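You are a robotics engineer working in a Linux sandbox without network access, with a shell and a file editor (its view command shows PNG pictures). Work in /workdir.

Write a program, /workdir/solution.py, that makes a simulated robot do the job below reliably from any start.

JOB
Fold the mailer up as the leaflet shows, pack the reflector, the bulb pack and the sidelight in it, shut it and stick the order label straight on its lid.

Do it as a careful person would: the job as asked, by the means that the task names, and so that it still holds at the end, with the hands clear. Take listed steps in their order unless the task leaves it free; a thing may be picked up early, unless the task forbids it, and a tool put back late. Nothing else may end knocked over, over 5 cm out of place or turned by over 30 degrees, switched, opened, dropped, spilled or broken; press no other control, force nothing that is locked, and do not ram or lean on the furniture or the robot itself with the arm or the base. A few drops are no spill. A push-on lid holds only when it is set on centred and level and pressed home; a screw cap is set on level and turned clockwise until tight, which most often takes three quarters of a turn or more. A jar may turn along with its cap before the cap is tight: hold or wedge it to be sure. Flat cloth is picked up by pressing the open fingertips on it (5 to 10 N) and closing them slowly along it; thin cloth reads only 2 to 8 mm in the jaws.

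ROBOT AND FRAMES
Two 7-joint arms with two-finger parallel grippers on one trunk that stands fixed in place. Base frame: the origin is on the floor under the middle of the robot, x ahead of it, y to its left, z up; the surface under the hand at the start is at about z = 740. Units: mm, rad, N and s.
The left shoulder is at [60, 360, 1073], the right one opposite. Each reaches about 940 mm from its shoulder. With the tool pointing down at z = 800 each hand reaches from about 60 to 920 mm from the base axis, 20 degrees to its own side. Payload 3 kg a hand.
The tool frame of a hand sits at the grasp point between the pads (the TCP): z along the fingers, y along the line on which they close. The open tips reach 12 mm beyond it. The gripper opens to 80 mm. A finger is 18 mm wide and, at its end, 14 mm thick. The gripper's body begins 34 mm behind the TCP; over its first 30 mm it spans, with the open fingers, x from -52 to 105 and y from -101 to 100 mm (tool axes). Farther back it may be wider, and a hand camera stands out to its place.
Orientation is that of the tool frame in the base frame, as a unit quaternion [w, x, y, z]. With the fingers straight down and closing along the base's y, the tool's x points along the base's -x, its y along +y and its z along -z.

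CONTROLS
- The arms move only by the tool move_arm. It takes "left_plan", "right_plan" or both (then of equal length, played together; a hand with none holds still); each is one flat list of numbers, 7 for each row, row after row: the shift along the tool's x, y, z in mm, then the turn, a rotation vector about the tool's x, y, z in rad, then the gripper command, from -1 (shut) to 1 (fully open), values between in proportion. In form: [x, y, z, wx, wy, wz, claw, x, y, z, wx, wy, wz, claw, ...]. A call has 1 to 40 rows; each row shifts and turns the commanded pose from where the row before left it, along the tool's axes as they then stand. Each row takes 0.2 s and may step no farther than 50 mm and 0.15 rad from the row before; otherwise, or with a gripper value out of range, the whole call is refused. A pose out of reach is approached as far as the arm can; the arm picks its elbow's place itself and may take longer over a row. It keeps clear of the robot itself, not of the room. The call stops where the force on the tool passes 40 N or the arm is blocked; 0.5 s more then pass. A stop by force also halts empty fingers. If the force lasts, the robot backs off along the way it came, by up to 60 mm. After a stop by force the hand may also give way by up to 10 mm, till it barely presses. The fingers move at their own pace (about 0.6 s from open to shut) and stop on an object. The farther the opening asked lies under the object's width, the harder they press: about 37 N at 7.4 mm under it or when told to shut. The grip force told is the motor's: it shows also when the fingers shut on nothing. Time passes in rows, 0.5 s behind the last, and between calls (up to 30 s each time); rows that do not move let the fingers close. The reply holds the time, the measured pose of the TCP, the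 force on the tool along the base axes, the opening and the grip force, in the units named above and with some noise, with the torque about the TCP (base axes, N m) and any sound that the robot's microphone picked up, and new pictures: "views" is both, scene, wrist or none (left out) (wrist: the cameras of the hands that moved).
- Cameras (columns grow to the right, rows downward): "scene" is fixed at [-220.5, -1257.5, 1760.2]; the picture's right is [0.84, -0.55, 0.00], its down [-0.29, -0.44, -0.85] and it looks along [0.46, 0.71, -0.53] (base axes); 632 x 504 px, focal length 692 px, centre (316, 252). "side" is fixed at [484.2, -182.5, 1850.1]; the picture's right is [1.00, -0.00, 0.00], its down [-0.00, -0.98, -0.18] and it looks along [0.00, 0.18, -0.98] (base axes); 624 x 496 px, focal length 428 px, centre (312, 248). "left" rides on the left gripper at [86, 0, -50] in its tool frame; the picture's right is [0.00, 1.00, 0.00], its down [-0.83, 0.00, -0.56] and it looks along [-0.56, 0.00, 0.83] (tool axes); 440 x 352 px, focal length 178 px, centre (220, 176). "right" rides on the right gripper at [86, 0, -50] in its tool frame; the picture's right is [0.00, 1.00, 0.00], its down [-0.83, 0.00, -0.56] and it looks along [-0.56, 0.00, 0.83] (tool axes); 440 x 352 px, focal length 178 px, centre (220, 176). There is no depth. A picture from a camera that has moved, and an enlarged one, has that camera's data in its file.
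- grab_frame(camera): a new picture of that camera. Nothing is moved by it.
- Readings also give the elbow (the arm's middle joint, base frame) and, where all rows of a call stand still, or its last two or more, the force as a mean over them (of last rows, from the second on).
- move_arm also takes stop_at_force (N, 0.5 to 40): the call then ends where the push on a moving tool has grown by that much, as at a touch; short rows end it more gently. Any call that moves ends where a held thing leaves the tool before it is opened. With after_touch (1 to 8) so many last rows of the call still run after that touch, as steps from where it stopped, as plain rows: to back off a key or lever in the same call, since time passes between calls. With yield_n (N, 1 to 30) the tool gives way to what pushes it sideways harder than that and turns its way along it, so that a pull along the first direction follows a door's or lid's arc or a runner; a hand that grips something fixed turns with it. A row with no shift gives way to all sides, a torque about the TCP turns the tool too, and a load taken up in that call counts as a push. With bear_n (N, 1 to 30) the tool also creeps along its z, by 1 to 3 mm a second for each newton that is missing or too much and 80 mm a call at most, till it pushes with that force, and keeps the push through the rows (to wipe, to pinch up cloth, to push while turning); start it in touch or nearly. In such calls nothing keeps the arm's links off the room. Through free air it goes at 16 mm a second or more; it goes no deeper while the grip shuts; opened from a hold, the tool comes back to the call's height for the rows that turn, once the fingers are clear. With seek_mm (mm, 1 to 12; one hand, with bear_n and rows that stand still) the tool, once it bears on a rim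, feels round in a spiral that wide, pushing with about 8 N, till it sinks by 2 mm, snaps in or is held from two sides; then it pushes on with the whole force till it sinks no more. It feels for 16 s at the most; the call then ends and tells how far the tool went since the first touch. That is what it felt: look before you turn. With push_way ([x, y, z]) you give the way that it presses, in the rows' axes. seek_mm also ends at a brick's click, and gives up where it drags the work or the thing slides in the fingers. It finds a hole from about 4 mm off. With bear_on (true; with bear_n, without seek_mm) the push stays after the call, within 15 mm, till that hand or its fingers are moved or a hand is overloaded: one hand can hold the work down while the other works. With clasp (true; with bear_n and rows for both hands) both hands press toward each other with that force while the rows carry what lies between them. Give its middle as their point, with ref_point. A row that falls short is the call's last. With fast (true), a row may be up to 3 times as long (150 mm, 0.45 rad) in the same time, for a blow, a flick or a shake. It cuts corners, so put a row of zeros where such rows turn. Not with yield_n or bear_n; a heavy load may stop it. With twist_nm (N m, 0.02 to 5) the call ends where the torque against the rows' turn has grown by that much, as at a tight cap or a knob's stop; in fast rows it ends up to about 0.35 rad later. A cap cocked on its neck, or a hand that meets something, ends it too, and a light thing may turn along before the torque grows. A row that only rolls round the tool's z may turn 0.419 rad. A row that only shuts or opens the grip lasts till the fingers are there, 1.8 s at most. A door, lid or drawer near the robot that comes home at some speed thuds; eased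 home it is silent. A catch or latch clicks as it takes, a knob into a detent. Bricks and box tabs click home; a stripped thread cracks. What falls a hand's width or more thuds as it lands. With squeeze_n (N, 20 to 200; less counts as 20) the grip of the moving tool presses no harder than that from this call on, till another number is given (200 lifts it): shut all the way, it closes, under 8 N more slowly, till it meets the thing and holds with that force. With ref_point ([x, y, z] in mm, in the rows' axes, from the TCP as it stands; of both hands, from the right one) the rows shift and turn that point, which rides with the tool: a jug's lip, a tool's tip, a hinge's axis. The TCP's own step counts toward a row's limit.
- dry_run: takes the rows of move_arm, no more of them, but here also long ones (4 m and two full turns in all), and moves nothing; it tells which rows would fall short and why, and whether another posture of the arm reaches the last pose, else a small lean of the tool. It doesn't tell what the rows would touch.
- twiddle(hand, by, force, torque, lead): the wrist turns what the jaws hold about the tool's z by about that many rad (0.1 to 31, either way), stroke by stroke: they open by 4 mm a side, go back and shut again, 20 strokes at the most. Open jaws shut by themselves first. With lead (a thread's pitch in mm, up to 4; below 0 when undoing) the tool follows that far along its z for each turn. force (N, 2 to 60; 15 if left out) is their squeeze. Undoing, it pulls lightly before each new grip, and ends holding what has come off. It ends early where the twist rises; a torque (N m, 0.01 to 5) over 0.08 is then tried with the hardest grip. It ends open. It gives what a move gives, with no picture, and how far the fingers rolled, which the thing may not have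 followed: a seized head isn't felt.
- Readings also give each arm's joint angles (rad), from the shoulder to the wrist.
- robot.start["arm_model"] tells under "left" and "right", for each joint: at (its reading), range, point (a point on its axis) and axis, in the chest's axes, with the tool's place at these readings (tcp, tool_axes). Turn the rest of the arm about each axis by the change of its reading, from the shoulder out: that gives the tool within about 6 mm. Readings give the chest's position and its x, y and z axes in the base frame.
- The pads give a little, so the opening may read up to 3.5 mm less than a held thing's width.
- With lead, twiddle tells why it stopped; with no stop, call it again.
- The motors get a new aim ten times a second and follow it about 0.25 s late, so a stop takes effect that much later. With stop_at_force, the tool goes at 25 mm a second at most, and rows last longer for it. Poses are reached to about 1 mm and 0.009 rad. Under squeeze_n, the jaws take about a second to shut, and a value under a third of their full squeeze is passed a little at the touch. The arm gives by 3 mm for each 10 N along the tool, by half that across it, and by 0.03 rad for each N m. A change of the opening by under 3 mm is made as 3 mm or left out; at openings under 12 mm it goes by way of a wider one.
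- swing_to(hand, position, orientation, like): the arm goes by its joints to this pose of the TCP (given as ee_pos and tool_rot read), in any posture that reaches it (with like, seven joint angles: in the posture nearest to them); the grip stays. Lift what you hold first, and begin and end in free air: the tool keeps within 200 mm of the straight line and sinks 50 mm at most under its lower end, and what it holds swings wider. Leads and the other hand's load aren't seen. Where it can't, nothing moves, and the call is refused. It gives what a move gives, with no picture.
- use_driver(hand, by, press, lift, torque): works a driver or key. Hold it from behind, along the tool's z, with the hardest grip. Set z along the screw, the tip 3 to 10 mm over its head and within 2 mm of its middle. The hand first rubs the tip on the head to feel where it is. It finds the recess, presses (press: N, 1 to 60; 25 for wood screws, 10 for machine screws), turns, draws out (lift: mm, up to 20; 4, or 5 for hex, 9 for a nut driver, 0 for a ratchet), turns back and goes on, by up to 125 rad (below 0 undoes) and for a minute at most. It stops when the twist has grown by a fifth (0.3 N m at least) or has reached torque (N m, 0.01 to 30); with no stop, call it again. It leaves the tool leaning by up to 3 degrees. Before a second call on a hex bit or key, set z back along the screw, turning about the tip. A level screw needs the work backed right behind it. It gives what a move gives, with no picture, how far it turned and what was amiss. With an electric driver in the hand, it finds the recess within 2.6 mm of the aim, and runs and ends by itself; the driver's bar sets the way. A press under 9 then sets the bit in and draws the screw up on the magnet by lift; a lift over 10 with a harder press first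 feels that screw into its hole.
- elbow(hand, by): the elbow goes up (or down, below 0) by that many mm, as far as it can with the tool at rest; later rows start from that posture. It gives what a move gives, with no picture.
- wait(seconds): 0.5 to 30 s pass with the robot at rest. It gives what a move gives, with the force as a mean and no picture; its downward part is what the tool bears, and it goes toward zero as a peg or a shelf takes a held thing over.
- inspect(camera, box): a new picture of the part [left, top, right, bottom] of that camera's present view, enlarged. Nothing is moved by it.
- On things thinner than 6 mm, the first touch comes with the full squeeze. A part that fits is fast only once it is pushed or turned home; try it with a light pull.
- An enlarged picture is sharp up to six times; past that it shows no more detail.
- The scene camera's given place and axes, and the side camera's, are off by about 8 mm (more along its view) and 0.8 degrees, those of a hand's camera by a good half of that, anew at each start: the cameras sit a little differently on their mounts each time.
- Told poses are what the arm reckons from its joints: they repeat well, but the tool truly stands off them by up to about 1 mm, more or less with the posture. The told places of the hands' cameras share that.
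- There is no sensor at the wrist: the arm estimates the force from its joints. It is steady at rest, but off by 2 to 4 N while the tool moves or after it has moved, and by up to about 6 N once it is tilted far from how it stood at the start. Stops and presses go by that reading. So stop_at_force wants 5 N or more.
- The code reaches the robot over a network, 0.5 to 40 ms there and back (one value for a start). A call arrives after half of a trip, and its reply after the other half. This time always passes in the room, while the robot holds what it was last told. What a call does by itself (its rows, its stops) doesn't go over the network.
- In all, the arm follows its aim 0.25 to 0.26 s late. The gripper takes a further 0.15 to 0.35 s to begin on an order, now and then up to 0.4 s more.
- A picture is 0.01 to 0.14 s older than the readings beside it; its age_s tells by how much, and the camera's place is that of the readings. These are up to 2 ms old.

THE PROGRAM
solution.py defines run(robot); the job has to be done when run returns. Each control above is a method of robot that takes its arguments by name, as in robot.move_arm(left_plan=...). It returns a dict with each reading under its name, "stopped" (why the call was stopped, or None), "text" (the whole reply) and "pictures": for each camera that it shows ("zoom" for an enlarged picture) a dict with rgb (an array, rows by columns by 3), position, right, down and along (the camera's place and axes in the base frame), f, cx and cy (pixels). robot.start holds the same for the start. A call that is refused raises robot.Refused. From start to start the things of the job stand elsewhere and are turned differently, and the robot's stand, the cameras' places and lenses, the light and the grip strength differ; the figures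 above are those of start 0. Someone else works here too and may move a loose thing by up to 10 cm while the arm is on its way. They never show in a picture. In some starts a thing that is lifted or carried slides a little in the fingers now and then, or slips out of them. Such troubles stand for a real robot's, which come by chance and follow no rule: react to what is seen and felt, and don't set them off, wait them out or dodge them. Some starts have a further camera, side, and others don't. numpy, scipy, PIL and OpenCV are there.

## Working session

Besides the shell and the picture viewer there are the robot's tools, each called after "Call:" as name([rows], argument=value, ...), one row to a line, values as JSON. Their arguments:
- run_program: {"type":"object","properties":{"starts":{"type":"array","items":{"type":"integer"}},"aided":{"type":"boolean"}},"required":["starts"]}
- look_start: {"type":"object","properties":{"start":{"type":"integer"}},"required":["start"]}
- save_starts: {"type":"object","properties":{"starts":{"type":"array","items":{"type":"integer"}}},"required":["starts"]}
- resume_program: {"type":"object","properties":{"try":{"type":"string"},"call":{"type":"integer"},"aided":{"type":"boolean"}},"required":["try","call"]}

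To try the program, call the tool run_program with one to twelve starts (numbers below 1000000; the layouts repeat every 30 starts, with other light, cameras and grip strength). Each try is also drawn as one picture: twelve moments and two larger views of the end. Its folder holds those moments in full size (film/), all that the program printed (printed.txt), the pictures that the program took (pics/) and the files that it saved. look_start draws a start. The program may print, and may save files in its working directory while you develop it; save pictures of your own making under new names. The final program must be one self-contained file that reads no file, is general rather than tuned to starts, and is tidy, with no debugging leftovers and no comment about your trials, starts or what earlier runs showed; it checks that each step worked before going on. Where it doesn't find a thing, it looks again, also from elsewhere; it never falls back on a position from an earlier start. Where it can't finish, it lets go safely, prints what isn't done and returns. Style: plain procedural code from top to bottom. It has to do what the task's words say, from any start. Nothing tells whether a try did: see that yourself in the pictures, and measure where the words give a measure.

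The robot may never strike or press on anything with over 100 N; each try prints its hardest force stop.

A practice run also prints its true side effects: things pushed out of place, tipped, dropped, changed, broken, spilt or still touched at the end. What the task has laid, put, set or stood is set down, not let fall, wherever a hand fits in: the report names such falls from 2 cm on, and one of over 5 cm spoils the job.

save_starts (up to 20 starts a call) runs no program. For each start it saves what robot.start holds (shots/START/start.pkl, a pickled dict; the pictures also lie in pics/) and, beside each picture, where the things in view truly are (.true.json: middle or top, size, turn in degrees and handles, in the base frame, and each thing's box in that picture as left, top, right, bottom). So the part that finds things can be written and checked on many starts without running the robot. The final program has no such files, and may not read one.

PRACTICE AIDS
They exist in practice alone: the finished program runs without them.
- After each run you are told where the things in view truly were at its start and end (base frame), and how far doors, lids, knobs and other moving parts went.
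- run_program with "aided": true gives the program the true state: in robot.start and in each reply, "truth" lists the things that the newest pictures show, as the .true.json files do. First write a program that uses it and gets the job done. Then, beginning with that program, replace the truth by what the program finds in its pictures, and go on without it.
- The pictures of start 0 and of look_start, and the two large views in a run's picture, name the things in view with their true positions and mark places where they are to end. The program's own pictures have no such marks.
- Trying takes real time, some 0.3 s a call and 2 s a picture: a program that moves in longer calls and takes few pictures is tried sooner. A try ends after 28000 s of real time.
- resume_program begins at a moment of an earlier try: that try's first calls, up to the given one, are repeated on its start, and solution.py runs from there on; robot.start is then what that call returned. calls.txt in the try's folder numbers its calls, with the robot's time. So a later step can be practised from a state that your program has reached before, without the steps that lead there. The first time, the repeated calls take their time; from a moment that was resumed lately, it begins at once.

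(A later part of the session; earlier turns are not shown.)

```bash
cd /workdir && cat src/core.py src/see.py
```

```text
import heapq
import re

import cv2
import numpy as np
from scipy.optimize import least_squares
from scipy.spatial.transform import Rotation

HANDS = ('left', 'right')
SIDE = {'left': 1, 'right': -1}
S = {}


class Trouble(Exception):
    """A step did not work."""


def vec(*numbers):
    return np.array(numbers, float)


def sin(a):
    return np.sin(np.radians(a))


def cos(a):
    return np.cos(np.radians(a))


def wrap(a, middle=0.0, period=360.0):
    return (a - middle + period / 2) % period - period / 2 + middle


def heading(v):
    return np.degrees(np.arctan2(v[1], v[0]))


def rot_x(a):
    return np.array([[1, 0, 0], [0, cos(a), -sin(a)], [0, sin(a), cos(a)]])


def rot_y(a):
    return np.array([[cos(a), 0, sin(a)], [0, 1, 0], [-sin(a), 0, cos(a)]])


def rot_z(a):
    return np.array([[cos(a), -sin(a), 0], [sin(a), cos(a), 0], [0, 0, 1]])


def attitude(camera, lean=0.0, toward=0.0):
    """Fingers down, the camera at the heading `camera`, the wrist leant by `lean` to the heading `toward`."""
    return rot_z(toward) @ rot_y(lean) @ rot_z(camera - toward) @ np.diag([1.0, -1, -1])


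def split_attitude(hand, R):
    """The camera's heading, within the range of this hand's wrist, and the lean as a level vector."""
    lean, toward = np.degrees(np.arccos(np.clip(-R[2, 2], -1, 1))), heading(-R[:, 2])
    upright = rot_z(toward) @ rot_y(-lean) @ rot_z(-toward) @ R
    middle = SIDE[hand] * (120 + 60 * min(1, max(0, SIDE[hand] * lean * sin(toward) / 20)))
    return vec(wrap(heading(upright[:, 0]), middle), lean * cos(toward), lean * sin(toward))


def measured(hand):
    w, x, y, z = S['reading'][hand + '_tool_rot']
    return vec(*S['reading'][hand + '_ee_pos']), Rotation.from_quat([x, y, z, w]).as_matrix()


def force(hand):
    return vec(*S['reading'][hand + '_contact_force'])


def width(hand):
    return S['reading'][hand + '_width']


def order(control, **arguments):
    S['reading'] = getattr(S['robot'], control)(**arguments)
    S['clicks'] += 'click' in S['reading']['text']
    S['n'] += 1  # DEV
    return S['reading']


def fill_in(hand, way, step, turn):
    """The poses (position, axes, opening) of `way`, with so many between them that each is one row."""
    p0, R0, _ = S['aim'][hand]
    poses = []
    for p1, R1, opening in way:
        spin = Rotation.from_matrix(R0.T @ R1).as_rotvec()
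        n = int(max(1, np.ceil(np.linalg.norm(p1 - p0) / step - 1e-6), np.ceil(np.linalg.norm(spin) / turn)))
        poses += [(p0 + (p1 - p0) * t, R0 @ Rotation.from_rotvec(spin * t).as_matrix(), opening)
                  for t in np.arange(1, n + 1) / n]
        p0, R0 = p1, R1
    return poses


def plan_for(hand, poses):
    plan = []
    for (p0, R0, _), (p1, R1, opening) in zip([S['aim'][hand]] + poses, poses):
        plan += [*(R0.T @ (p1 - p0)), *Rotation.from_matrix(R0.T @ R1).as_rotvec(), np.clip(opening / 40 - 1, -1, 1)]
    return [float(x) for x in plan]


def move_both(ways, step=45.0, turn=0.14, slack=15.0, **options):
    """Moves the hands along their ways together; a stop or a pose that is not reached is a Trouble."""
    while ways:
        ways = {hand: fill_in(hand, way, step, turn) for hand, way in ways.items()}
        count = max(len(way) for way in ways.values())
        ways = {hand: way + way[-1:] * (count - len(way)) for hand, way in ways.items()}
        done = min(count, 40)
        stop = order('move_arm', **options, **{hand + '_plan': plan_for(hand, way[:done]) for hand, way in ways.items()})['stopped']
        row = re.search(r'row (\d+)', stop or '')
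        done = min(done, int(row.group(1))) if row else done
        short = False
        for hand, way in ways.items():
            S['aim'][hand] = way[done - 1]
            note(hand)  # DEV
            short = short or np.linalg.norm(measured(hand)[0] - way[done - 1][0]) > slack
        if stop or short:
            for hand, way in ways.items():
                S['aim'][hand] = (*measured(hand), way[done - 1][2])
            if 'left the tool' not in (stop or ''):
                raise Trouble('the arm was stopped: ' + (stop or 'a pose is out of reach'))
        ways = {hand: way[min(done, count - 1):] for hand, way in ways.items() if done < count or stop}


def move(hand, way, **options):
    move_both({hand: way}, **options)


def grip(hand, opening, **options):
    move(hand, [(*S['aim'][hand][:2], opening)], **options)


def shifted(pose, by, opening=None):
    return pose[0] + vec(*by), pose[1], pose[2] if opening is None else opening


def backed(pose, distance):
    return shifted(pose, -distance * pose[1][:, 2])


def way_over(hand, pose, height):
    """A way up to `height` over the table, across with the wrist turning within its range, and down to `pose`."""
    p0, R0, opening = S['aim'][hand]
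    a, b = (vec(p[0], p[1], max(p[2], S['table'] + height)) for p in (p0, pose[0]))
    start, end = split_attitude(hand, R0), split_attitude(hand, pose[1])
    n = int(max(np.linalg.norm(b - a) / 42, np.linalg.norm(end - start) / 7.2)) + 1
    way = [(a, R0, opening)]
    for t in np.arange(1, n + 1) / n:
        camera, *lean = start + (end - start) * t
        way.append((a + (b - a) * t, attitude(camera, np.hypot(*lean), heading(lean)), pose[2]))
    return way + [pose]


def travel(hand, pose, height=120.0):
    move(hand, way_over(hand, pose, height))
    S['aim'][hand] = (*measured(hand), pose[2])


def rest_pose(hand):
    return vec(470, 400 * SIDE[hand], S['table'] + 290), attitude(180), 80


def rest(*hands):
    move_both({hand: way_over(hand, rest_pose(hand), 290) for hand in hands})


def on_mailer(point, R, opening, finger=(0, 0, 12), side=1):
    """The pose that puts the tool's point `finger` at `point` of the mailer's frame; side -1 mirrors it."""
    x, y, yaw = S['mailer']
    p = vec(*point) - R @ vec(*finger)
    if side < 0:
        p, R = p * vec(-1, 1, 1), np.diag([-1.0, 1, 1]) @ R @ np.diag([1.0, -1, 1])
    return vec(x, y, S['table']) + rot_z(yaw) @ p, rot_z(yaw) @ R, opening


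def along(table, step):
    """The rows of `table`, filled in so that its first column goes in steps of `step` at the most."""
    table = np.array(table, float)
    keys = np.linspace(table[0, 0], table[-1, 0], int(np.ceil((table[-1, 0] - table[0, 0]) / step)) + 1)
    return np.stack([np.interp(keys, table[:, 0], column) for column in table.T], 1)


def mirrored(half):
    return np.array(half + [(-x, y) for x, y in half[::-1]], float)


def rounded(length, breadth, radius):
    corners = [(x * (length / 2 - radius), y * (breadth / 2 - radius)) for x, y in ((1, -1), (1, 1), (-1, 1), (-1, -1))]
    return np.array([(x + radius * cos(90 * k + a), y + radius * sin(90 * k + a))
                     for k, (x, y) in enumerate(corners) for a in (-90, -60, -30, 0)])


BLANK = mirrored([(12, -114.7), (80, -114.7), (109, -110.6), (132.6, -96.5), (132, -52.6), (149.5, -53.3), (155, -49), (219.7, -45.9),
                  (219.7, 45.9), (155, 49), (149.5, 53.3), (132, 52.6), (132.6, 96.5), (108, 111), (87, 111.5), (77, 117.2),
                  (97.6, 123.5), (113, 135.7), (131.1, 158.8), (131.1, 188.8), (80, 207.2), (72.6, 218), (72.5, 253.3),
                  (66.3, 265.3), (54.2, 271.4)])
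MAP = np.stack(np.meshgrid(np.arange(100.0, 1150, 4), np.arange(-800.0, 700, 4), indexing='ij'), -1)
GOODS = {'reflector': (87.3, 33, 8.3), 'bulb pack': (70.5, 44, 1), 'sidelight': (68.5, 32.7, 16.3)}
GOOD_SIDES = {'reflector': (10.4, 15), 'bulb pack': (5, 16.5), 'sidelight': (9.8, 14.3)}
LABEL = rounded(76, 58, 1)
LABEL_HEIGHT = 75.5
FEEDER = rounded(124, 142, 1) + (0, 42)


def placed(points, place):
    """Points (x, y) of a thing's own frame in the base frame, with the thing at `place` (x, y, yaw)."""
    return np.asarray(points, float) @ rot_z(place[2])[:2, :2].T + vec(*place[:2])


def lifted(points, z):
    """Points (x, y) at the height z over the table."""
    return np.concatenate([points, (S['table'] + z + 0 * points[..., 0])[..., None]], -1)


def take_view(hand, picture):
    """The picture in units of the table's grey, with NaN where the hand itself shows."""
    rgb = picture['rgb'].astype(np.float32) + 1
    rgb[226:, :158] = rgb[226:, 276:] = rgb[300:] = np.nan
    if hand not in S['grey']:
        S['grey'][hand] = np.median(rgb[(np.abs(np.log(rgb[..., 0] / rgb[..., 2])) < 0.27) & (rgb[..., 1] > 60)], 0)
    axes = np.array([picture['right'], picture['down'], picture['along']]).T
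    return dict(picture, hand=hand, rgb=rgb / S['grey'][hand], axes=axes, position=vec(*picture['position']))


def snapshot(hand):
    S['n'] += 1  # DEV
    return take_view(hand, S['robot'].grab_frame(camera=hand)['pictures'][hand])


def camera_of(view):
    """The camera's place and axes, corrected for the way that it sits on its mount."""
    mount = S['mount'][view['hand']]
    return view['position'] + view['axes'] @ mount[:3], view['axes'] @ Rotation.from_rotvec(np.radians(mount[3:])).as_matrix()


def project(view, points):
    position, axes = camera_of(view)
    q = (points - position) @ axes
    return vec(view['cx'], view['cy']) + view['f'] * q[..., :2] / np.maximum(q[..., 2:], 1)


def sample(image, uv):
    uv = (np.clip(uv, -9, 9999) - 0.5).astype(np.float32)
    return cv2.remap(image, uv[..., 0], uv[..., 1], cv2.INTER_LINEAR, borderValue=[np.nan] * 3)


def from_above(view, z=0.0, grid=MAP):
    return sample(view['rgb'], project(view, lifted(grid, z)))


def likeness(name, rgb):
    """How much each pixel has the colour of that thing: about 1 on it, and 0 or less beside it."""
    r, g, b = np.moveaxis(rgb, -1, 0)
    if name == 'reflector':
        return (r - 2.5 * g + 1.5 * b) / 0.5
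    if name == 'bulb pack':
        return (b - r) / 0.4
    if name == 'sidelight':
        return np.maximum(np.minimum(r - g - 0.3, g - b) / 0.35, np.minimum((r - 1.6) / 0.3, np.minimum(r - g - 0.1, g - b) / 0.1))
    if name == 'label':
        return np.minimum((r - 1) / 0.5, (r - b) / 0.1 + 0.3) * (r < 1.35 * b)
    if name == 'leaflet':
        return (r - b) / 0.2
    return (r - b) / 0.48 * ((r < 1.55 * g) & (g < 1.9 * b))


def match(votes, outline, yaws, rim=3):
    """The place (x, y, yaw) where `outline` best covers the map's votes (1 for, -1 against), and how well."""
    half = int(np.abs(np.linalg.norm(outline, axis=1)).max() / 4) + rim + 1
    padded = cv2.copyMakeBorder(votes.astype(np.float32), *[half] * 4, cv2.BORDER_CONSTANT, value=0)
    best = (-1.0, None)
    for yaw in yaws:
        inside = np.zeros((2 * half + 1,) * 2, np.float32)
        cv2.fillPoly(inside, [np.int32(16 * (placed(outline, (0, 0, yaw))[:, ::-1] / 4 + half))], 1, shift=4)
        pattern = 2 * inside - cv2.dilate(inside, cv2.getStructuringElement(cv2.MORPH_ELLIPSE, (2 * rim + 1,) * 2))
        scores = cv2.matchTemplate(padded, pattern, cv2.TM_CCORR) / np.abs(pattern).sum()
        if scores.max() > best[0]:
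            best = (scores.max(), vec(*MAP[np.unravel_index(scores.argmax(), scores.shape)], yaw))
    return best[::-1]


def votes_of(views, name, z):
    """For each cell of the map, from -1 to 1: do the views that show it show the thing there?"""
    maps = [from_above(view, z) for view in views]
    seen = sum(np.isfinite(rgb[..., 0]) for rgb in maps)
    return (2.0 * sum(likeness(name, rgb) > 0.5 for rgb in maps) - seen) / np.maximum(seen, 1)


def edges_of(outline, heights=(2.3, 3), spacing=4.0):
    """Rows (x, y, nx, ny, foot, top): points on the sides of a prism, whose outline runs counterclockwise."""
    rows = []
    for a, b in zip(outline, np.roll(outline, -1, 0)):
        length = np.linalg.norm(b - a)
        way, count = (b - a) / length, int(length / spacing)
        rows += [(*(a + way * length * (k + 0.5) / count), way[1], -way[0], *heights) for k in range(count)]
    return np.array(rows)


def find_edges(view, name, edges, place, reach):
    """Where the thing ends in the picture, near these edges of a prism: rows (x, y, z, u, v, nu, nv)."""
    points, out = placed(edges[:, :2], place), placed(edges[:, 2:4], (0, 0, place[2]))
    z = np.where(((camera_of(view)[0][:2] - points) * out).sum(1) > 0, edges[:, 4], edges[:, 5])
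    uv = project(view, lifted(points, z))
    normal = project(view, lifted(points + out[:, ::-1] * (-1, 1), z)) - uv
    normal = normal[:, ::-1] * (-1, 1) / (np.linalg.norm(normal, axis=1, keepdims=True) + 1e-9)
    steps = np.arange(-reach - 4, reach + 4.1, 0.5)
    profiles = sample(likeness(name, view['rgb']), uv[:, None] + steps[:, None] * normal[:, None])
    windows = np.lib.stride_tricks.sliding_window_view(profiles, 17, 1)
    falls = np.nan_to_num((windows[..., 4:8].mean(2) - windows[..., 9:13].mean(2)) * (windows[..., 13:].mean(2) < 0.4))
    best = falls.argmax(1)
    window = windows[np.arange(len(best)), best]
    inner, outer = window[:, 1:4].mean(1), window[:, 13:16].mean(1)
    good = (inner - outer > 0.35) & (falls.max(1) > 0.2) & np.isfinite(window).all(1)
    shift = steps[best + 4] - 0.25 + 0.5 * (window[:, 4:13] - outer[:, None]).sum(1) / np.maximum(inner - outer, 0.1)
    return np.c_[edges[:, :2], z, uv + shift[:, None] * normal, normal][good]


def misses(view, found, place):
    """How far, in pixels, the edges of a thing at `place` lie from those that were found."""
    return ((project(view, lifted(placed(found[:, :2], place), found[:, 2])) - found[:, 3:5]) * found[:, 5:]).sum(1)


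def softened(pixels):
    return pixels / np.sqrt(1 + np.abs(pixels) / 0.3)


def refine(views, name, edges, place, reaches=(8, 4, 2)):
    """Fits the place of a prism to its edges in the views; also gives the share of them that fit."""
    def pixels(x):
        return np.concatenate([misses(view, rows, x) for view, rows in zip(views, found)])

    for reach in reaches:
        found, start = [find_edges(view, name, edges, place, reach) for view in views], vec(*place)
        place = least_squares(lambda x: np.r_[softened(pixels(x)), 0.01 * (x - start)], start, max_nfev=15).x
    return place, (np.abs(pixels(place)) < 1.5).sum() / len(edges) / len(views)


def find_blank(views):
    return match(votes_of(views, 'card', 3), BLANK, range(-180, 180, 4), 8)


def find_good(views, name):
    return match(votes_of(views, name, 14) * (MAP[..., 1] < S['end']), rounded(*GOODS[name]), range(-90, 90, 10))


def find_label(views):
    votes = cv2.morphologyEx(votes_of(views, 'label', LABEL_HEIGHT), cv2.MORPH_CLOSE, np.ones((4, 4)))
    return match(votes * (MAP[..., 0] < S['leaflet'].min() + 60), LABEL, range(-170, -10, 5))


def under_blank():
    corners = np.int32((placed(BLANK, S['mailer']) - MAP[0, 0])[:, ::-1] / 4 + 0.5)
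    return cv2.dilate(cv2.fillPoly(np.zeros(MAP.shape[:2], np.uint8), [corners], 1), np.ones((5, 5))) > 0


def find_leaflet(views):
    """For each y of the map, the x at which the leaflet begins."""
    shown = np.uint8((votes_of(views, 'leaflet', 0) > 0) & (MAP[..., 0] > S['mailer'][0]) & ~under_blank())
    _, parts, sizes, _ = cv2.connectedComponentsWithStats(cv2.morphologyEx(shown, cv2.MORPH_OPEN, np.ones((5, 5))))
    if len(sizes) < 2:
        raise Trouble('the leaflet was not found')
    leaflet = cv2.dilate(np.uint8(parts == 1 + sizes[1:, 4].argmax()), np.ones((1, 9)))
    return np.where(leaflet, MAP[..., 0], 2000).min(0)


def table_edge(views, axis, start, way, band):
    """The first line that runs right across `band`, going along `axis` from `start`; else where the views end."""
    rgb = np.ma.masked_invalid([from_above(view) for view in views]).mean(0)
    rgb[under_blank()] = np.ma.masked
    rgb = np.moveaxis(rgb, axis, 0)
    along, across = np.moveaxis(MAP, axis, 0)[:, 0, axis], np.moveaxis(MAP, axis, 0)[0, :, 1 - axis]
    rgb = rgb[:, (across > band[0]) & (across < band[1])]
    steps = np.ma.median(np.abs(rgb[4:] - rgb[:-4]).sum(2), axis=1).filled(1)
    lines = along[2:-2][((steps > 0.2) | (np.arange(len(steps)) % (len(steps) - 1) == 0)) & (way * (along[2:-2] - start) > 0)]
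    return lines[::way][0] + 4 * way


def calibrate(views, place):
    """Fits the place of the flat blank and the mounts of both cameras to the views."""
    def residuals(x):
        S['mount'] = {'left': x[3:9], 'right': x[9:]}
        pixels = np.concatenate([misses(view, edges, x[:3]) for view, edges in zip(views, found)])
        return np.r_[softened(pixels), 0.3 * x[3:] / np.tile([4, 4, 7, 0.5, 0.5, 0.5], 2)]

    x = np.r_[place, S['mount']['left'], S['mount']['right']]
    for reach in (10, 4, 2):
        found = [find_edges(view, 'card', edges_of(BLANK), x[:3], reach) for view in views]
        x = least_squares(residuals, x, x_scale='jac', max_nfev=12).x
        residuals(x)
    return x[:3]
```

```bash
cd /workdir && cat src/plan.py src/dev.py src/look.py src/move_things.py
```

```text
SHOULDER = {'left': vec(60, 360), 'right': vec(60, -360)}
MIDDLE = vec(0, 41.5)
ENDS = (((26, 269.2), (26, -113.3)), ((130.8, 78), (-130.8, 78)), ((130.8, -76), (-130.8, -76)))
BROAD, NARROW, LEANING = (90, 0), (0, 5), (0, 22)
CLASPS = [(ends[::way], styles) for styles in ((BROAD, BROAD), (BROAD, LEANING), (NARROW, NARROW), (NARROW, LEANING))
          for ends in ENDS for way in (1, -1)] + [(ENDS[0][::way], (LEANING, LEANING)) for way in (1, -1)]
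HAND_SHAPE = np.array([(x, y, z) for x, z in ((-20, -34), (20, -34), (-26, -70), (26, -70)) for y in range(-100, 101, 25)] +
                      [(x, y, z) for x, z in ((-9, 12), (9, 12), (-52, -45), (77, -50), (105, -55)) for y in (-15, 15)])


def in_reach(hand, pose):
    return 318 < np.linalg.norm((pose[0] - 250 * pose[1][:, 2])[:2] - SHOULDER[hand]) < 780


def off_feeder(points):
    """How far the nearest of the points (x, y) stands from the feeder."""
    beyond = np.abs((points - S['label'][:2]) @ rot_z(S['label'][2])[:2, :2] - (0, 42)) - (62, 71)
    return (np.linalg.norm(np.maximum(beyond, 0), axis=1) + np.minimum(beyond.max(1), 0)).min()


def off_leaflet(points):
    return (np.interp(points[:, 1], MAP[0, :, 1], S['leaflet']) - points[:, 0]).min()


def off_line(point, a, b):
    t = np.clip((point - a) @ (b - a) / ((b - a) @ (b - a) + 1e-9), 0, 1)
    return np.linalg.norm(point - a - t * (b - a))


def choose_places():
    """Where the mailer lies crosswise while its long walls are raised, and where it then stands facing the robot."""
    feeder = placed(FEEDER, S['label'])[:, 1].max()
    S['crosswise'] = vec(min(max(S['near'] + 210, 500), S['leaflet'].min() - 242), max(feeder + 290, -80), 0)
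    S['facing'] = vec(min(max(S['near'] + 110, 490), S['leaflet'].min() - 195), max(feeder + 380, 0), -90)


def in_the_way(point, margin=45.0):
    """Would a thing at `point` be touched by the mailer or by the fingers that fold it?"""
    crosswise, facing = S['crosswise'], S['facing']
    lanes = [(placed(MIDDLE, S['mailer']), placed(MIDDLE, crosswise), 265), (crosswise[:2], facing[:2], 235),
             (*placed([(-38, 270), (-38, 385)], crosswise), 25), (*placed([(-200, -8), (-320, -8)], facing), 35)]
    return any(off_line(point, a, b) < half + margin for a, b, half in lanes)


def parking_place(point, others, hands):
    """The free spot nearest to `point` that these hands reach."""
    spots = [vec(x, y) for x in np.arange(S['near'] + 70, S['near'] + 600, 15) for y in np.arange(150, S['end'] - 45, 15)
             if off_leaflet(vec(x, y) + [(75, -105), (75, 0), (75, 105)]) > 0]
    spots = [p for p in spots if all(335 < np.linalg.norm(p - SHOULDER[hand]) < 765 for hand in hands)
             and all(np.linalg.norm(p - q) > 108 for q in others)]
    for p in sorted(spots, key=lambda p: np.linalg.norm(p - point)):
        if len(hands) > 1 or not in_the_way(p, 52):
            return p
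    raise Trouble('there is no free spot to put the goods aside')


def clasp_poses(place, clasp, gap, z):
    """The shut fingers of each hand at their end of the blank, `gap` away from it."""
    ends, poses = placed(clasp[0], place), {}
    for hand, end, far_end, (turn, lean) in zip(HANDS, ends, ends[::-1], clasp[1]):
        out = (end - far_end) / np.linalg.norm(end - far_end)
        R = attitude(heading(out) + turn * SIDE[hand], lean, heading(-out))
        face = vec(-9 * cos(turn), -13.5 * sin(turn) * SIDE[hand], 12)
        poses[hand] = (lifted(end + (gap + 2.5 * sin(lean)) * out, z) - R @ face, R, 0)
    return poses


def slant(place, clasp):
    return abs(wrap(heading(np.subtract(*placed(clasp[0], place))) - 90))


def clasp_is_clear(place, clasp):
    if slant(place, clasp) > 54 or placed(clasp[0], place)[:, 0].min() < S['near'] + 20:
        return False
    for hand, pose in clasp_poses(place, clasp, 4, 0).items():
        shape = HAND_SHAPE @ pose[1].T + pose[0] - vec(0, 0, S['table'])
        if (not in_reach(hand, pose) or off_feeder(shape[shape[:, 2] < LABEL_HEIGHT + 9, :2]) < 10
                or off_leaflet(shape[:, :2] - 0.5 * shape[:, 2:] * (1, 0)) < 10):
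            return False
    return True


def next_stroke(yaw):
    """The first of the fewest strokes that turn the blank back by `yaw` and lay it crosswise: its clasp and its places."""
    start, target = placed(MIDDLE, S['mailer']), placed(MIDDLE, S['crosswise'])
    shifts, turns = int(np.linalg.norm(target - start) / 15) + 1, int(abs(yaw) / 4.5) + 1
    outline = edges_of(BLANK, spacing=12)[:, :2]
    room = np.minimum((14, 8), vec(off_feeder(placed(outline, S['mailer'])), off_leaflet(placed(outline, S['mailer']))) - 2)

    def place(i, j):
        angle = yaw * (1 - j / turns)
        return vec(*(start + (target - start) * i / shifts - placed(MIDDLE, (0, 0, angle))), angle)

    queue, done = [(0.0, ((0, 0, k),)) for k in range(len(CLASPS))], set()
    while queue:
        cost, path = heapq.heappop(queue)
        i, j, k = path[-1]
        if path[-1] in done or not (0 <= i <= shifts + 3 and -5 <= j <= turns):
            continue
        done.add(path[-1])
        card = placed(outline, place(i, j))
        if not clasp_is_clear(place(i, j), CLASPS[k]) or off_feeder(card) < room[0] or off_leaflet(card) < room[1]:
            continue
        if (i, j) == (shifts, turns):
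            count = [node[2] == path[0][2] for node in path + ((0, 0, None),)].index(False)
            return CLASPS[path[0][2]], [place(*node[:2]) for node in path[:count]]
        awkward = 1 + (slant(place(i, j), CLASPS[k]) / 45) ** 4 + k / 20
        for di, dj in ((1, 1), (1, 0), (0, 1), (1, -1), (-1, 1), (-1, 0), (0, -1)):
            heapq.heappush(queue, (cost + awkward * np.hypot(di, dj), path + ((i + di, j + dj, k),)))
        for other_clasp in range(len(CLASPS)):
            heapq.heappush(queue, (cost + 60, path + ((i, j, other_clasp),)))
    return None


LOG = open('log.txt', 'w')
def log(*a): print(*a, file=LOG, flush=True)
def note(h):
    r = S['reading']; p, R = measured(h)
    ex = [l for l in r['text'].split('\n') if not (l.startswith(('left_', 'right_', 'chest', 't:', 'truth', 'stopped in', 'stops so')) or 'allow a turn' in l)]
    x, y, yaw = S.get('mailer', (0, 0, 0)); Q = rot_z(-yaw)
    q = Q @ (p + 12 * R[:, 2] - vec(x, y, S['table'])); F = Q @ force(h); e = Q @ (S['aim'][h][0] - p)
    f = lambda v: ' '.join('%.0f' % x for x in v); g = lambda v: ' '.join('%.1f' % x for x in v)
    if S.get('quiet') and not r['stopped'] and not ex and np.linalg.norm(F) < 5: return
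    log(f"#{S['n']} t{r['t']:.0f} {h[0]} p {f(q)} e {g(e)} F {f(F)} w{width(h):.0f}", (r['stopped'] or '')[:75], *[e[:200] for e in ex])
def truth(cams=('side',)):
    T = {}
    for c in cams:
        S['n'] += 1
        T.update({t['name']: t for t in S['robot'].grab_frame(camera=c).get('truth', [])})
    return T
SHORT = lambda n: ''.join(w[0] for w in n.split()[1:])
def angles(cams=('side',), tag=''):
    if not S.get('aided') or S.get('mute'): return
    T = truth(S.get('watch', cams)); m = T.get('mailer')
    log(f"   #{S['n']}", tag, m and (*[round(x) for x in m['centre'][:2]], round(m['yaw']), m['tilt']), ' '.join(f"{SHORT(n)}={t['now']:.0f}" for n, t in sorted(T.items()) if 'now' in t and abs(t['now']) > 1.5))
    return T
def exact(T):
    m = T['mailer']; yaw = m['yaw']; c = vec(*m['centre'][:2])
    S['mailer'] = (c[0], c[1], yaw)
def zoom_at(cam, P, half):
    c = S['cams'][cam]
    d = np.array(P, float) - np.array(c['position']); z = d @ np.array(c['along'])
    u = c['cx'] + c['f'] * (d @ np.array(c['right'])) / z; v = c['cy'] + c['f'] * (d @ np.array(c['down'])) / z
    r = c['f'] * half / z; H, W = c['rgb'].shape[:2]; S['n'] += 1
    return S['robot'].inspect(camera=cam, box=[float(b) for b in [max(0, u - r * 1.25), max(0, v - r), min(W, u + r * 1.25), min(H, v + r)]])
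def shot(cam='scene', at=(0, 0, 60), half=170):
    if cam not in S['cams']:
        S['n'] += 1; S['cams'][cam] = S['robot'].grab_frame(camera=cam)['pictures'][cam]
    r = zoom_at(cam, on_mailer(at, np.eye(3), 0, (0, 0, 0))[0], half)
    T = {t['name']: t for t in r.get('truth', [])}; m = T.get('mailer')
    log(f"    shot#{S['n']}", m and (m['centre'], m['yaw'], m['tilt']), ' '.join(f"{SHORT(n)}={t['now']:.0f}" for n, t in sorted(T.items()) if 'now' in t and abs(t['now']) > 1.5))
    return T
def begin(robot, n=0):
    np.set_printoptions(precision=2, suppress=True, linewidth=250); np.seterr(all='ignore')
    S.update(aided='truth' in robot.start, folded=set(), grey={}, mount={h: np.zeros(6) for h in HANDS}, clicks=0, robot=robot, reading=robot.start, n=n, table=740.0, cams={k: v for k, v in robot.start.get('pictures', {}).items() if k in ('scene', 'side')})
    S['aim'] = {h: (*measured(h), width(h)) for h in HANDS}


def save(tag):
    log(f"SAVE {tag} n={S['n']}", repr({k: (np.round(v, 2).tolist() if isinstance(v, np.ndarray) else v) for k, v in S.items() if k in ('mailer', 'folded')}))
    import pickle
    pickle.dump({k: v for k, v in S.items() if k not in ('robot', 'reading', 'cams')}, open(f"state_{S['n']}.pkl", 'wb'))


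def look_from(poses):
    """Takes the hands to their poses, high over the work, and returns their views."""
    move_both({hand: way_over(hand, pose, pose[0][2] - S['table']) + [pose] for hand, pose in poses.items()})
    return [snapshot(hand) for hand in poses]


def look_around(hands=HANDS, rise=0.0):
    views = []
    for x, y, z, camera, lean in ((560, 440, 350, 90, 12), (560, 180, 320, 90, 0), (690, 190, 320, 20, 0),
                                  (580, 170, 320, 180, 0), (400, 170, 320, 180, 0)):
        views += look_from({hand: (vec(x - rise, SIDE[hand] * y - 40, S['table'] + z + rise),
                                   attitude(SIDE[hand] * camera, lean, -90 * SIDE[hand]), 80) for hand in hands})
    return views


def survey():
    """Finds the blank, the goods, the label, the leaflet and the table's edges, and how the cameras sit."""
    for rise in (0, 40):
        views = look_around(rise=rise)
        blank, quality = find_blank(views)
        log('blank', blank, quality)  # DEV
        if quality < 0.6:
            continue
        S['mailer'] = calibrate(views, blank)
        S['leaflet'] = find_leaflet(views)
        S['near'] = table_edge(views[:4], 0, S['mailer'][0], -1, (-550, 400))
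        S['end'] = table_edge(views[:1], 1, 380, 1, (S['near'] + 20, S['near'] + 450))
        found = {name: find_good(views, name) for name in GOODS}
        found['label'] = find_label(views[1:4:2])
        log(S['mailer'], S['mount'], 'near', S['near'], 'end', S['end'], 'far', S['leaflet'].min(), found)  # DEV
        if min(quality for _, quality in found.values()) > 0.3:
            S['goods'] = {name: found[name][0] for name in GOODS}
            S['label'] = refine(views[1:2], 'label', edges_of(LABEL, (LABEL_HEIGHT,) * 2), found['label'][0])[0]
            return
    raise Trouble('not all things of the job were found')


def mailer_outline():
    """What the mailer covers of the table as far as it is folded, and those of its edges that have a sure place."""
    folded = S['folded']
    outline, edges = BLANK.copy(), edges_of(BLANK)
    box = edges_of(rounded(179.4, 106.6, 0.1), (0.5, 65))
    parts = {'front wall': (0, -1), 'back wall': (0, 1), 'left wall': (-1, 0), 'right wall': (1, 0)}
    for part, out in parts.items():
        limit = 89.7 if out[0] else 53.3
        if part in folded:
            outline -= np.maximum(outline @ out - limit, 0)[:, None] * out
            edges = edges[edges[:, :2] @ out < limit + 0.5]
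            if part != 'back wall' or 'lid' in folded:
                edges = np.r_[edges, box[box[:, 2:4] @ out > 0.9]]
    return outline, edges


def look_at_mailer(hands=HANDS):
    """Measures anew where the mailer is, and returns the views."""
    outline, edges = mailer_outline()
    for attempt in range(3):
        x, y = placed(MIDDLE * ('back wall' not in S['folded']), S['mailer'])
        views = look_from({hand: (vec(max(x - 100, 380), y + 150 * SIDE[hand], S['table'] + 280 + 30 * attempt), attitude(180), 80) for hand in hands})
        place, share = refine(views, 'card', edges, S['mailer'])
        if share < 0.5:
            guess = match(votes_of(views, 'card', 3), outline, S['mailer'][2] + np.arange(-40, 41, 4), 4)[0]
            place, share = max((place, share), refine(views, 'card', edges, guess, (16, 8, 4, 2)), key=lambda fit: fit[1])
        log(f"  look#{S['n']}", place.round(1), 'moved', (place - S['mailer']).round(1), round(share, 2))  # DEV
        if share > 0.3:
            S['mailer'] = place
            return views
    raise Trouble('the mailer was not found')


def is_bare(views, xs, ys, zs, side=1):
    """Is there no card at these points of the mailer's frame?"""
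    points = np.array([[on_mailer((x, y, z), np.eye(3), 0, (0, 0, 0), side)[0] for x in xs for y in ys for z in zs]])
    bare = np.any([likeness('card', sample(view['rgb'], project(view, points))) < 0.4 for view in views], 0)
    log('  bare', xs, ys, zs, side, bare.mean().round(2))  # DEV
    return bare.mean() > 0.6


def over_good(hand, place, z, opening):
    """The grip across a thing that lies at `place`; the hand leans a little at the limits of its reach."""
    out = place[:2] - SHOULDER[hand]
    lean = (np.clip(np.linalg.norm(out), 325, 772) - np.linalg.norm(out)) / 4.3
    R = attitude(wrap(place[2], 150 * SIDE[hand], 180), lean, heading(out))
    return lifted(placed((8, 0), (*place[:2], heading(R[:, 0]))), z + 8) - 12 * R[:, 2], R, opening


def hand_for(place):
    return 'left' if np.linalg.norm(place[:2] - SHOULDER['left']) > 295 and place[1] > -150 else 'right'


def good_edges(name, z=0.0):
    return edges_of(rounded(*GOODS[name]), vec(*GOOD_SIDES[name]) + z, 2.5)


def search_good(hand, name):
    x, y, _ = S['goods'][name]
    for camera, height in ((180, 230), (100, 300)):
        views = look_from({hand: (vec(np.clip(x, 420, 720), min(y, 380), S['table'] + height), attitude(camera * SIDE[hand]), 80)})
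        place, quality = find_good(views, name)
        log('  search', name, place, quality)  # DEV
        if quality > 0.4:
            return refine(views, name, good_edges(name), place)[0]
    place, quality = find_good(look_around([hand]), name)
    if quality < 0.3:
        raise Trouble(f'the {name} was not found')
    return place


def take_good(hand, name):
    """Looks at the thing from close by and grips it; False if it isn't in the fingers then."""
    place, breadth = S['goods'][name], GOODS[name][1]
    hover = over_good(hand, place, 62, 80)
    move(hand, way_over(hand, hover, 110) + [hover])
    seen, share = refine([snapshot(hand)], name, good_edges(name), place, (14, 6, 3))
    log(f"  {name}#{S['n']}", seen.round(1), (seen - place).round(1), round(share, 2))  # DEV
    S['goods'][name] = seen if share > 0.45 else search_good(hand, name)
    if share <= 0.45 or np.linalg.norm(seen[:2] - place[:2]) > 15:
        return False
    try:
        move(hand, [over_good(hand, seen, z, breadth + 25) for z in (50, 30, 15, 6, 0)])
        grip(hand, 0)
    except Trouble:
        move(hand, [shifted(S['aim'][hand], (0, 0, 50))])
    log('   width', width(hand))  # DEV
    if holds(hand, name):
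        return True
    grip(hand, 80)
    return False


def holds(hand, name):
    return abs(width(hand) - GOODS[name][1]) < 6


def put_aside(name):
    hand = hand_for(S['goods'][name])
    if hand == 'right':
        travel('left', (vec(430, 640, S['table'] + 300), attitude(180), 80), 300)
    others = [place[:2] for other_name, place in S['goods'].items() if other_name != name]
    spot = vec(*parking_place(S['goods'][name][:2], others, {hand, 'left'}), 0)
    if take_good(hand, name):
        move(hand, way_over(hand, over_good(hand, spot, 19, 0), 39), step=30)
        if holds(hand, name):
            move(hand, [over_good(hand, spot, 0.5, 0)], step=6)
            grip(hand, GOODS[name][1] + 25)
        S['goods'][name] = spot if width(hand) > 10 else search_good(hand, name)
    if hand == 'right':
        rest('right')


def clear_the_way():
    """Puts aside those of the goods that the folding would touch."""
    for _ in range(12):
        names = [name for name, place in S['goods'].items() if in_the_way(place[:2]) or hand_for(place) == 'right']
        if not names:
            return
        put_aside(max(names, key=lambda name: S['goods'][name][1]))
    raise Trouble('the goods could not be put aside')


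def lay_crosswise():
    """Slides and turns the flat blank between both hands, stroke by stroke, till its front faces the robot's right."""
    squeeze = 0.0
    for _ in range(9):
        look_at_mailer()
        S['mailer'][2] = yaw = wrap(S['mailer'][2])
        if abs(yaw) < 4 and np.abs(S['mailer'][:2] - S['crosswise'][:2]).max() < 8:
            return
        stroke = next_stroke(yaw) or next_stroke(yaw - 360 * np.sign(yaw))
        if not stroke:
            raise Trouble('there is no room to turn the blank')
        clasp, places = stroke
        log('stroke', clasp, places[0].round(), places[-1].round())  # DEV

        def hands_at(steps):
            return {hand: [clasp_poses(place, clasp, gap, z)[hand] for place, gap, z in steps] for hand in HANDS}

        move_both({hand: way_over(hand, pose, 120) for hand, pose in clasp_poses(places[0], clasp, 7, 10).items()})
        move_both(hands_at([(places[0], 6, 0.3), (places[0], -squeeze, 0.3)]), step=2.5)
        move_both(hands_at([(place, -squeeze, 0.3) for place in places]))
        move_both(hands_at([(places[-1], 5, 0.5), (places[-1], 7, 10), (places[-1], 7, 90)]))
        S['mailer'] = places[-1]
    raise Trouble('the blank could not be turned')
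```

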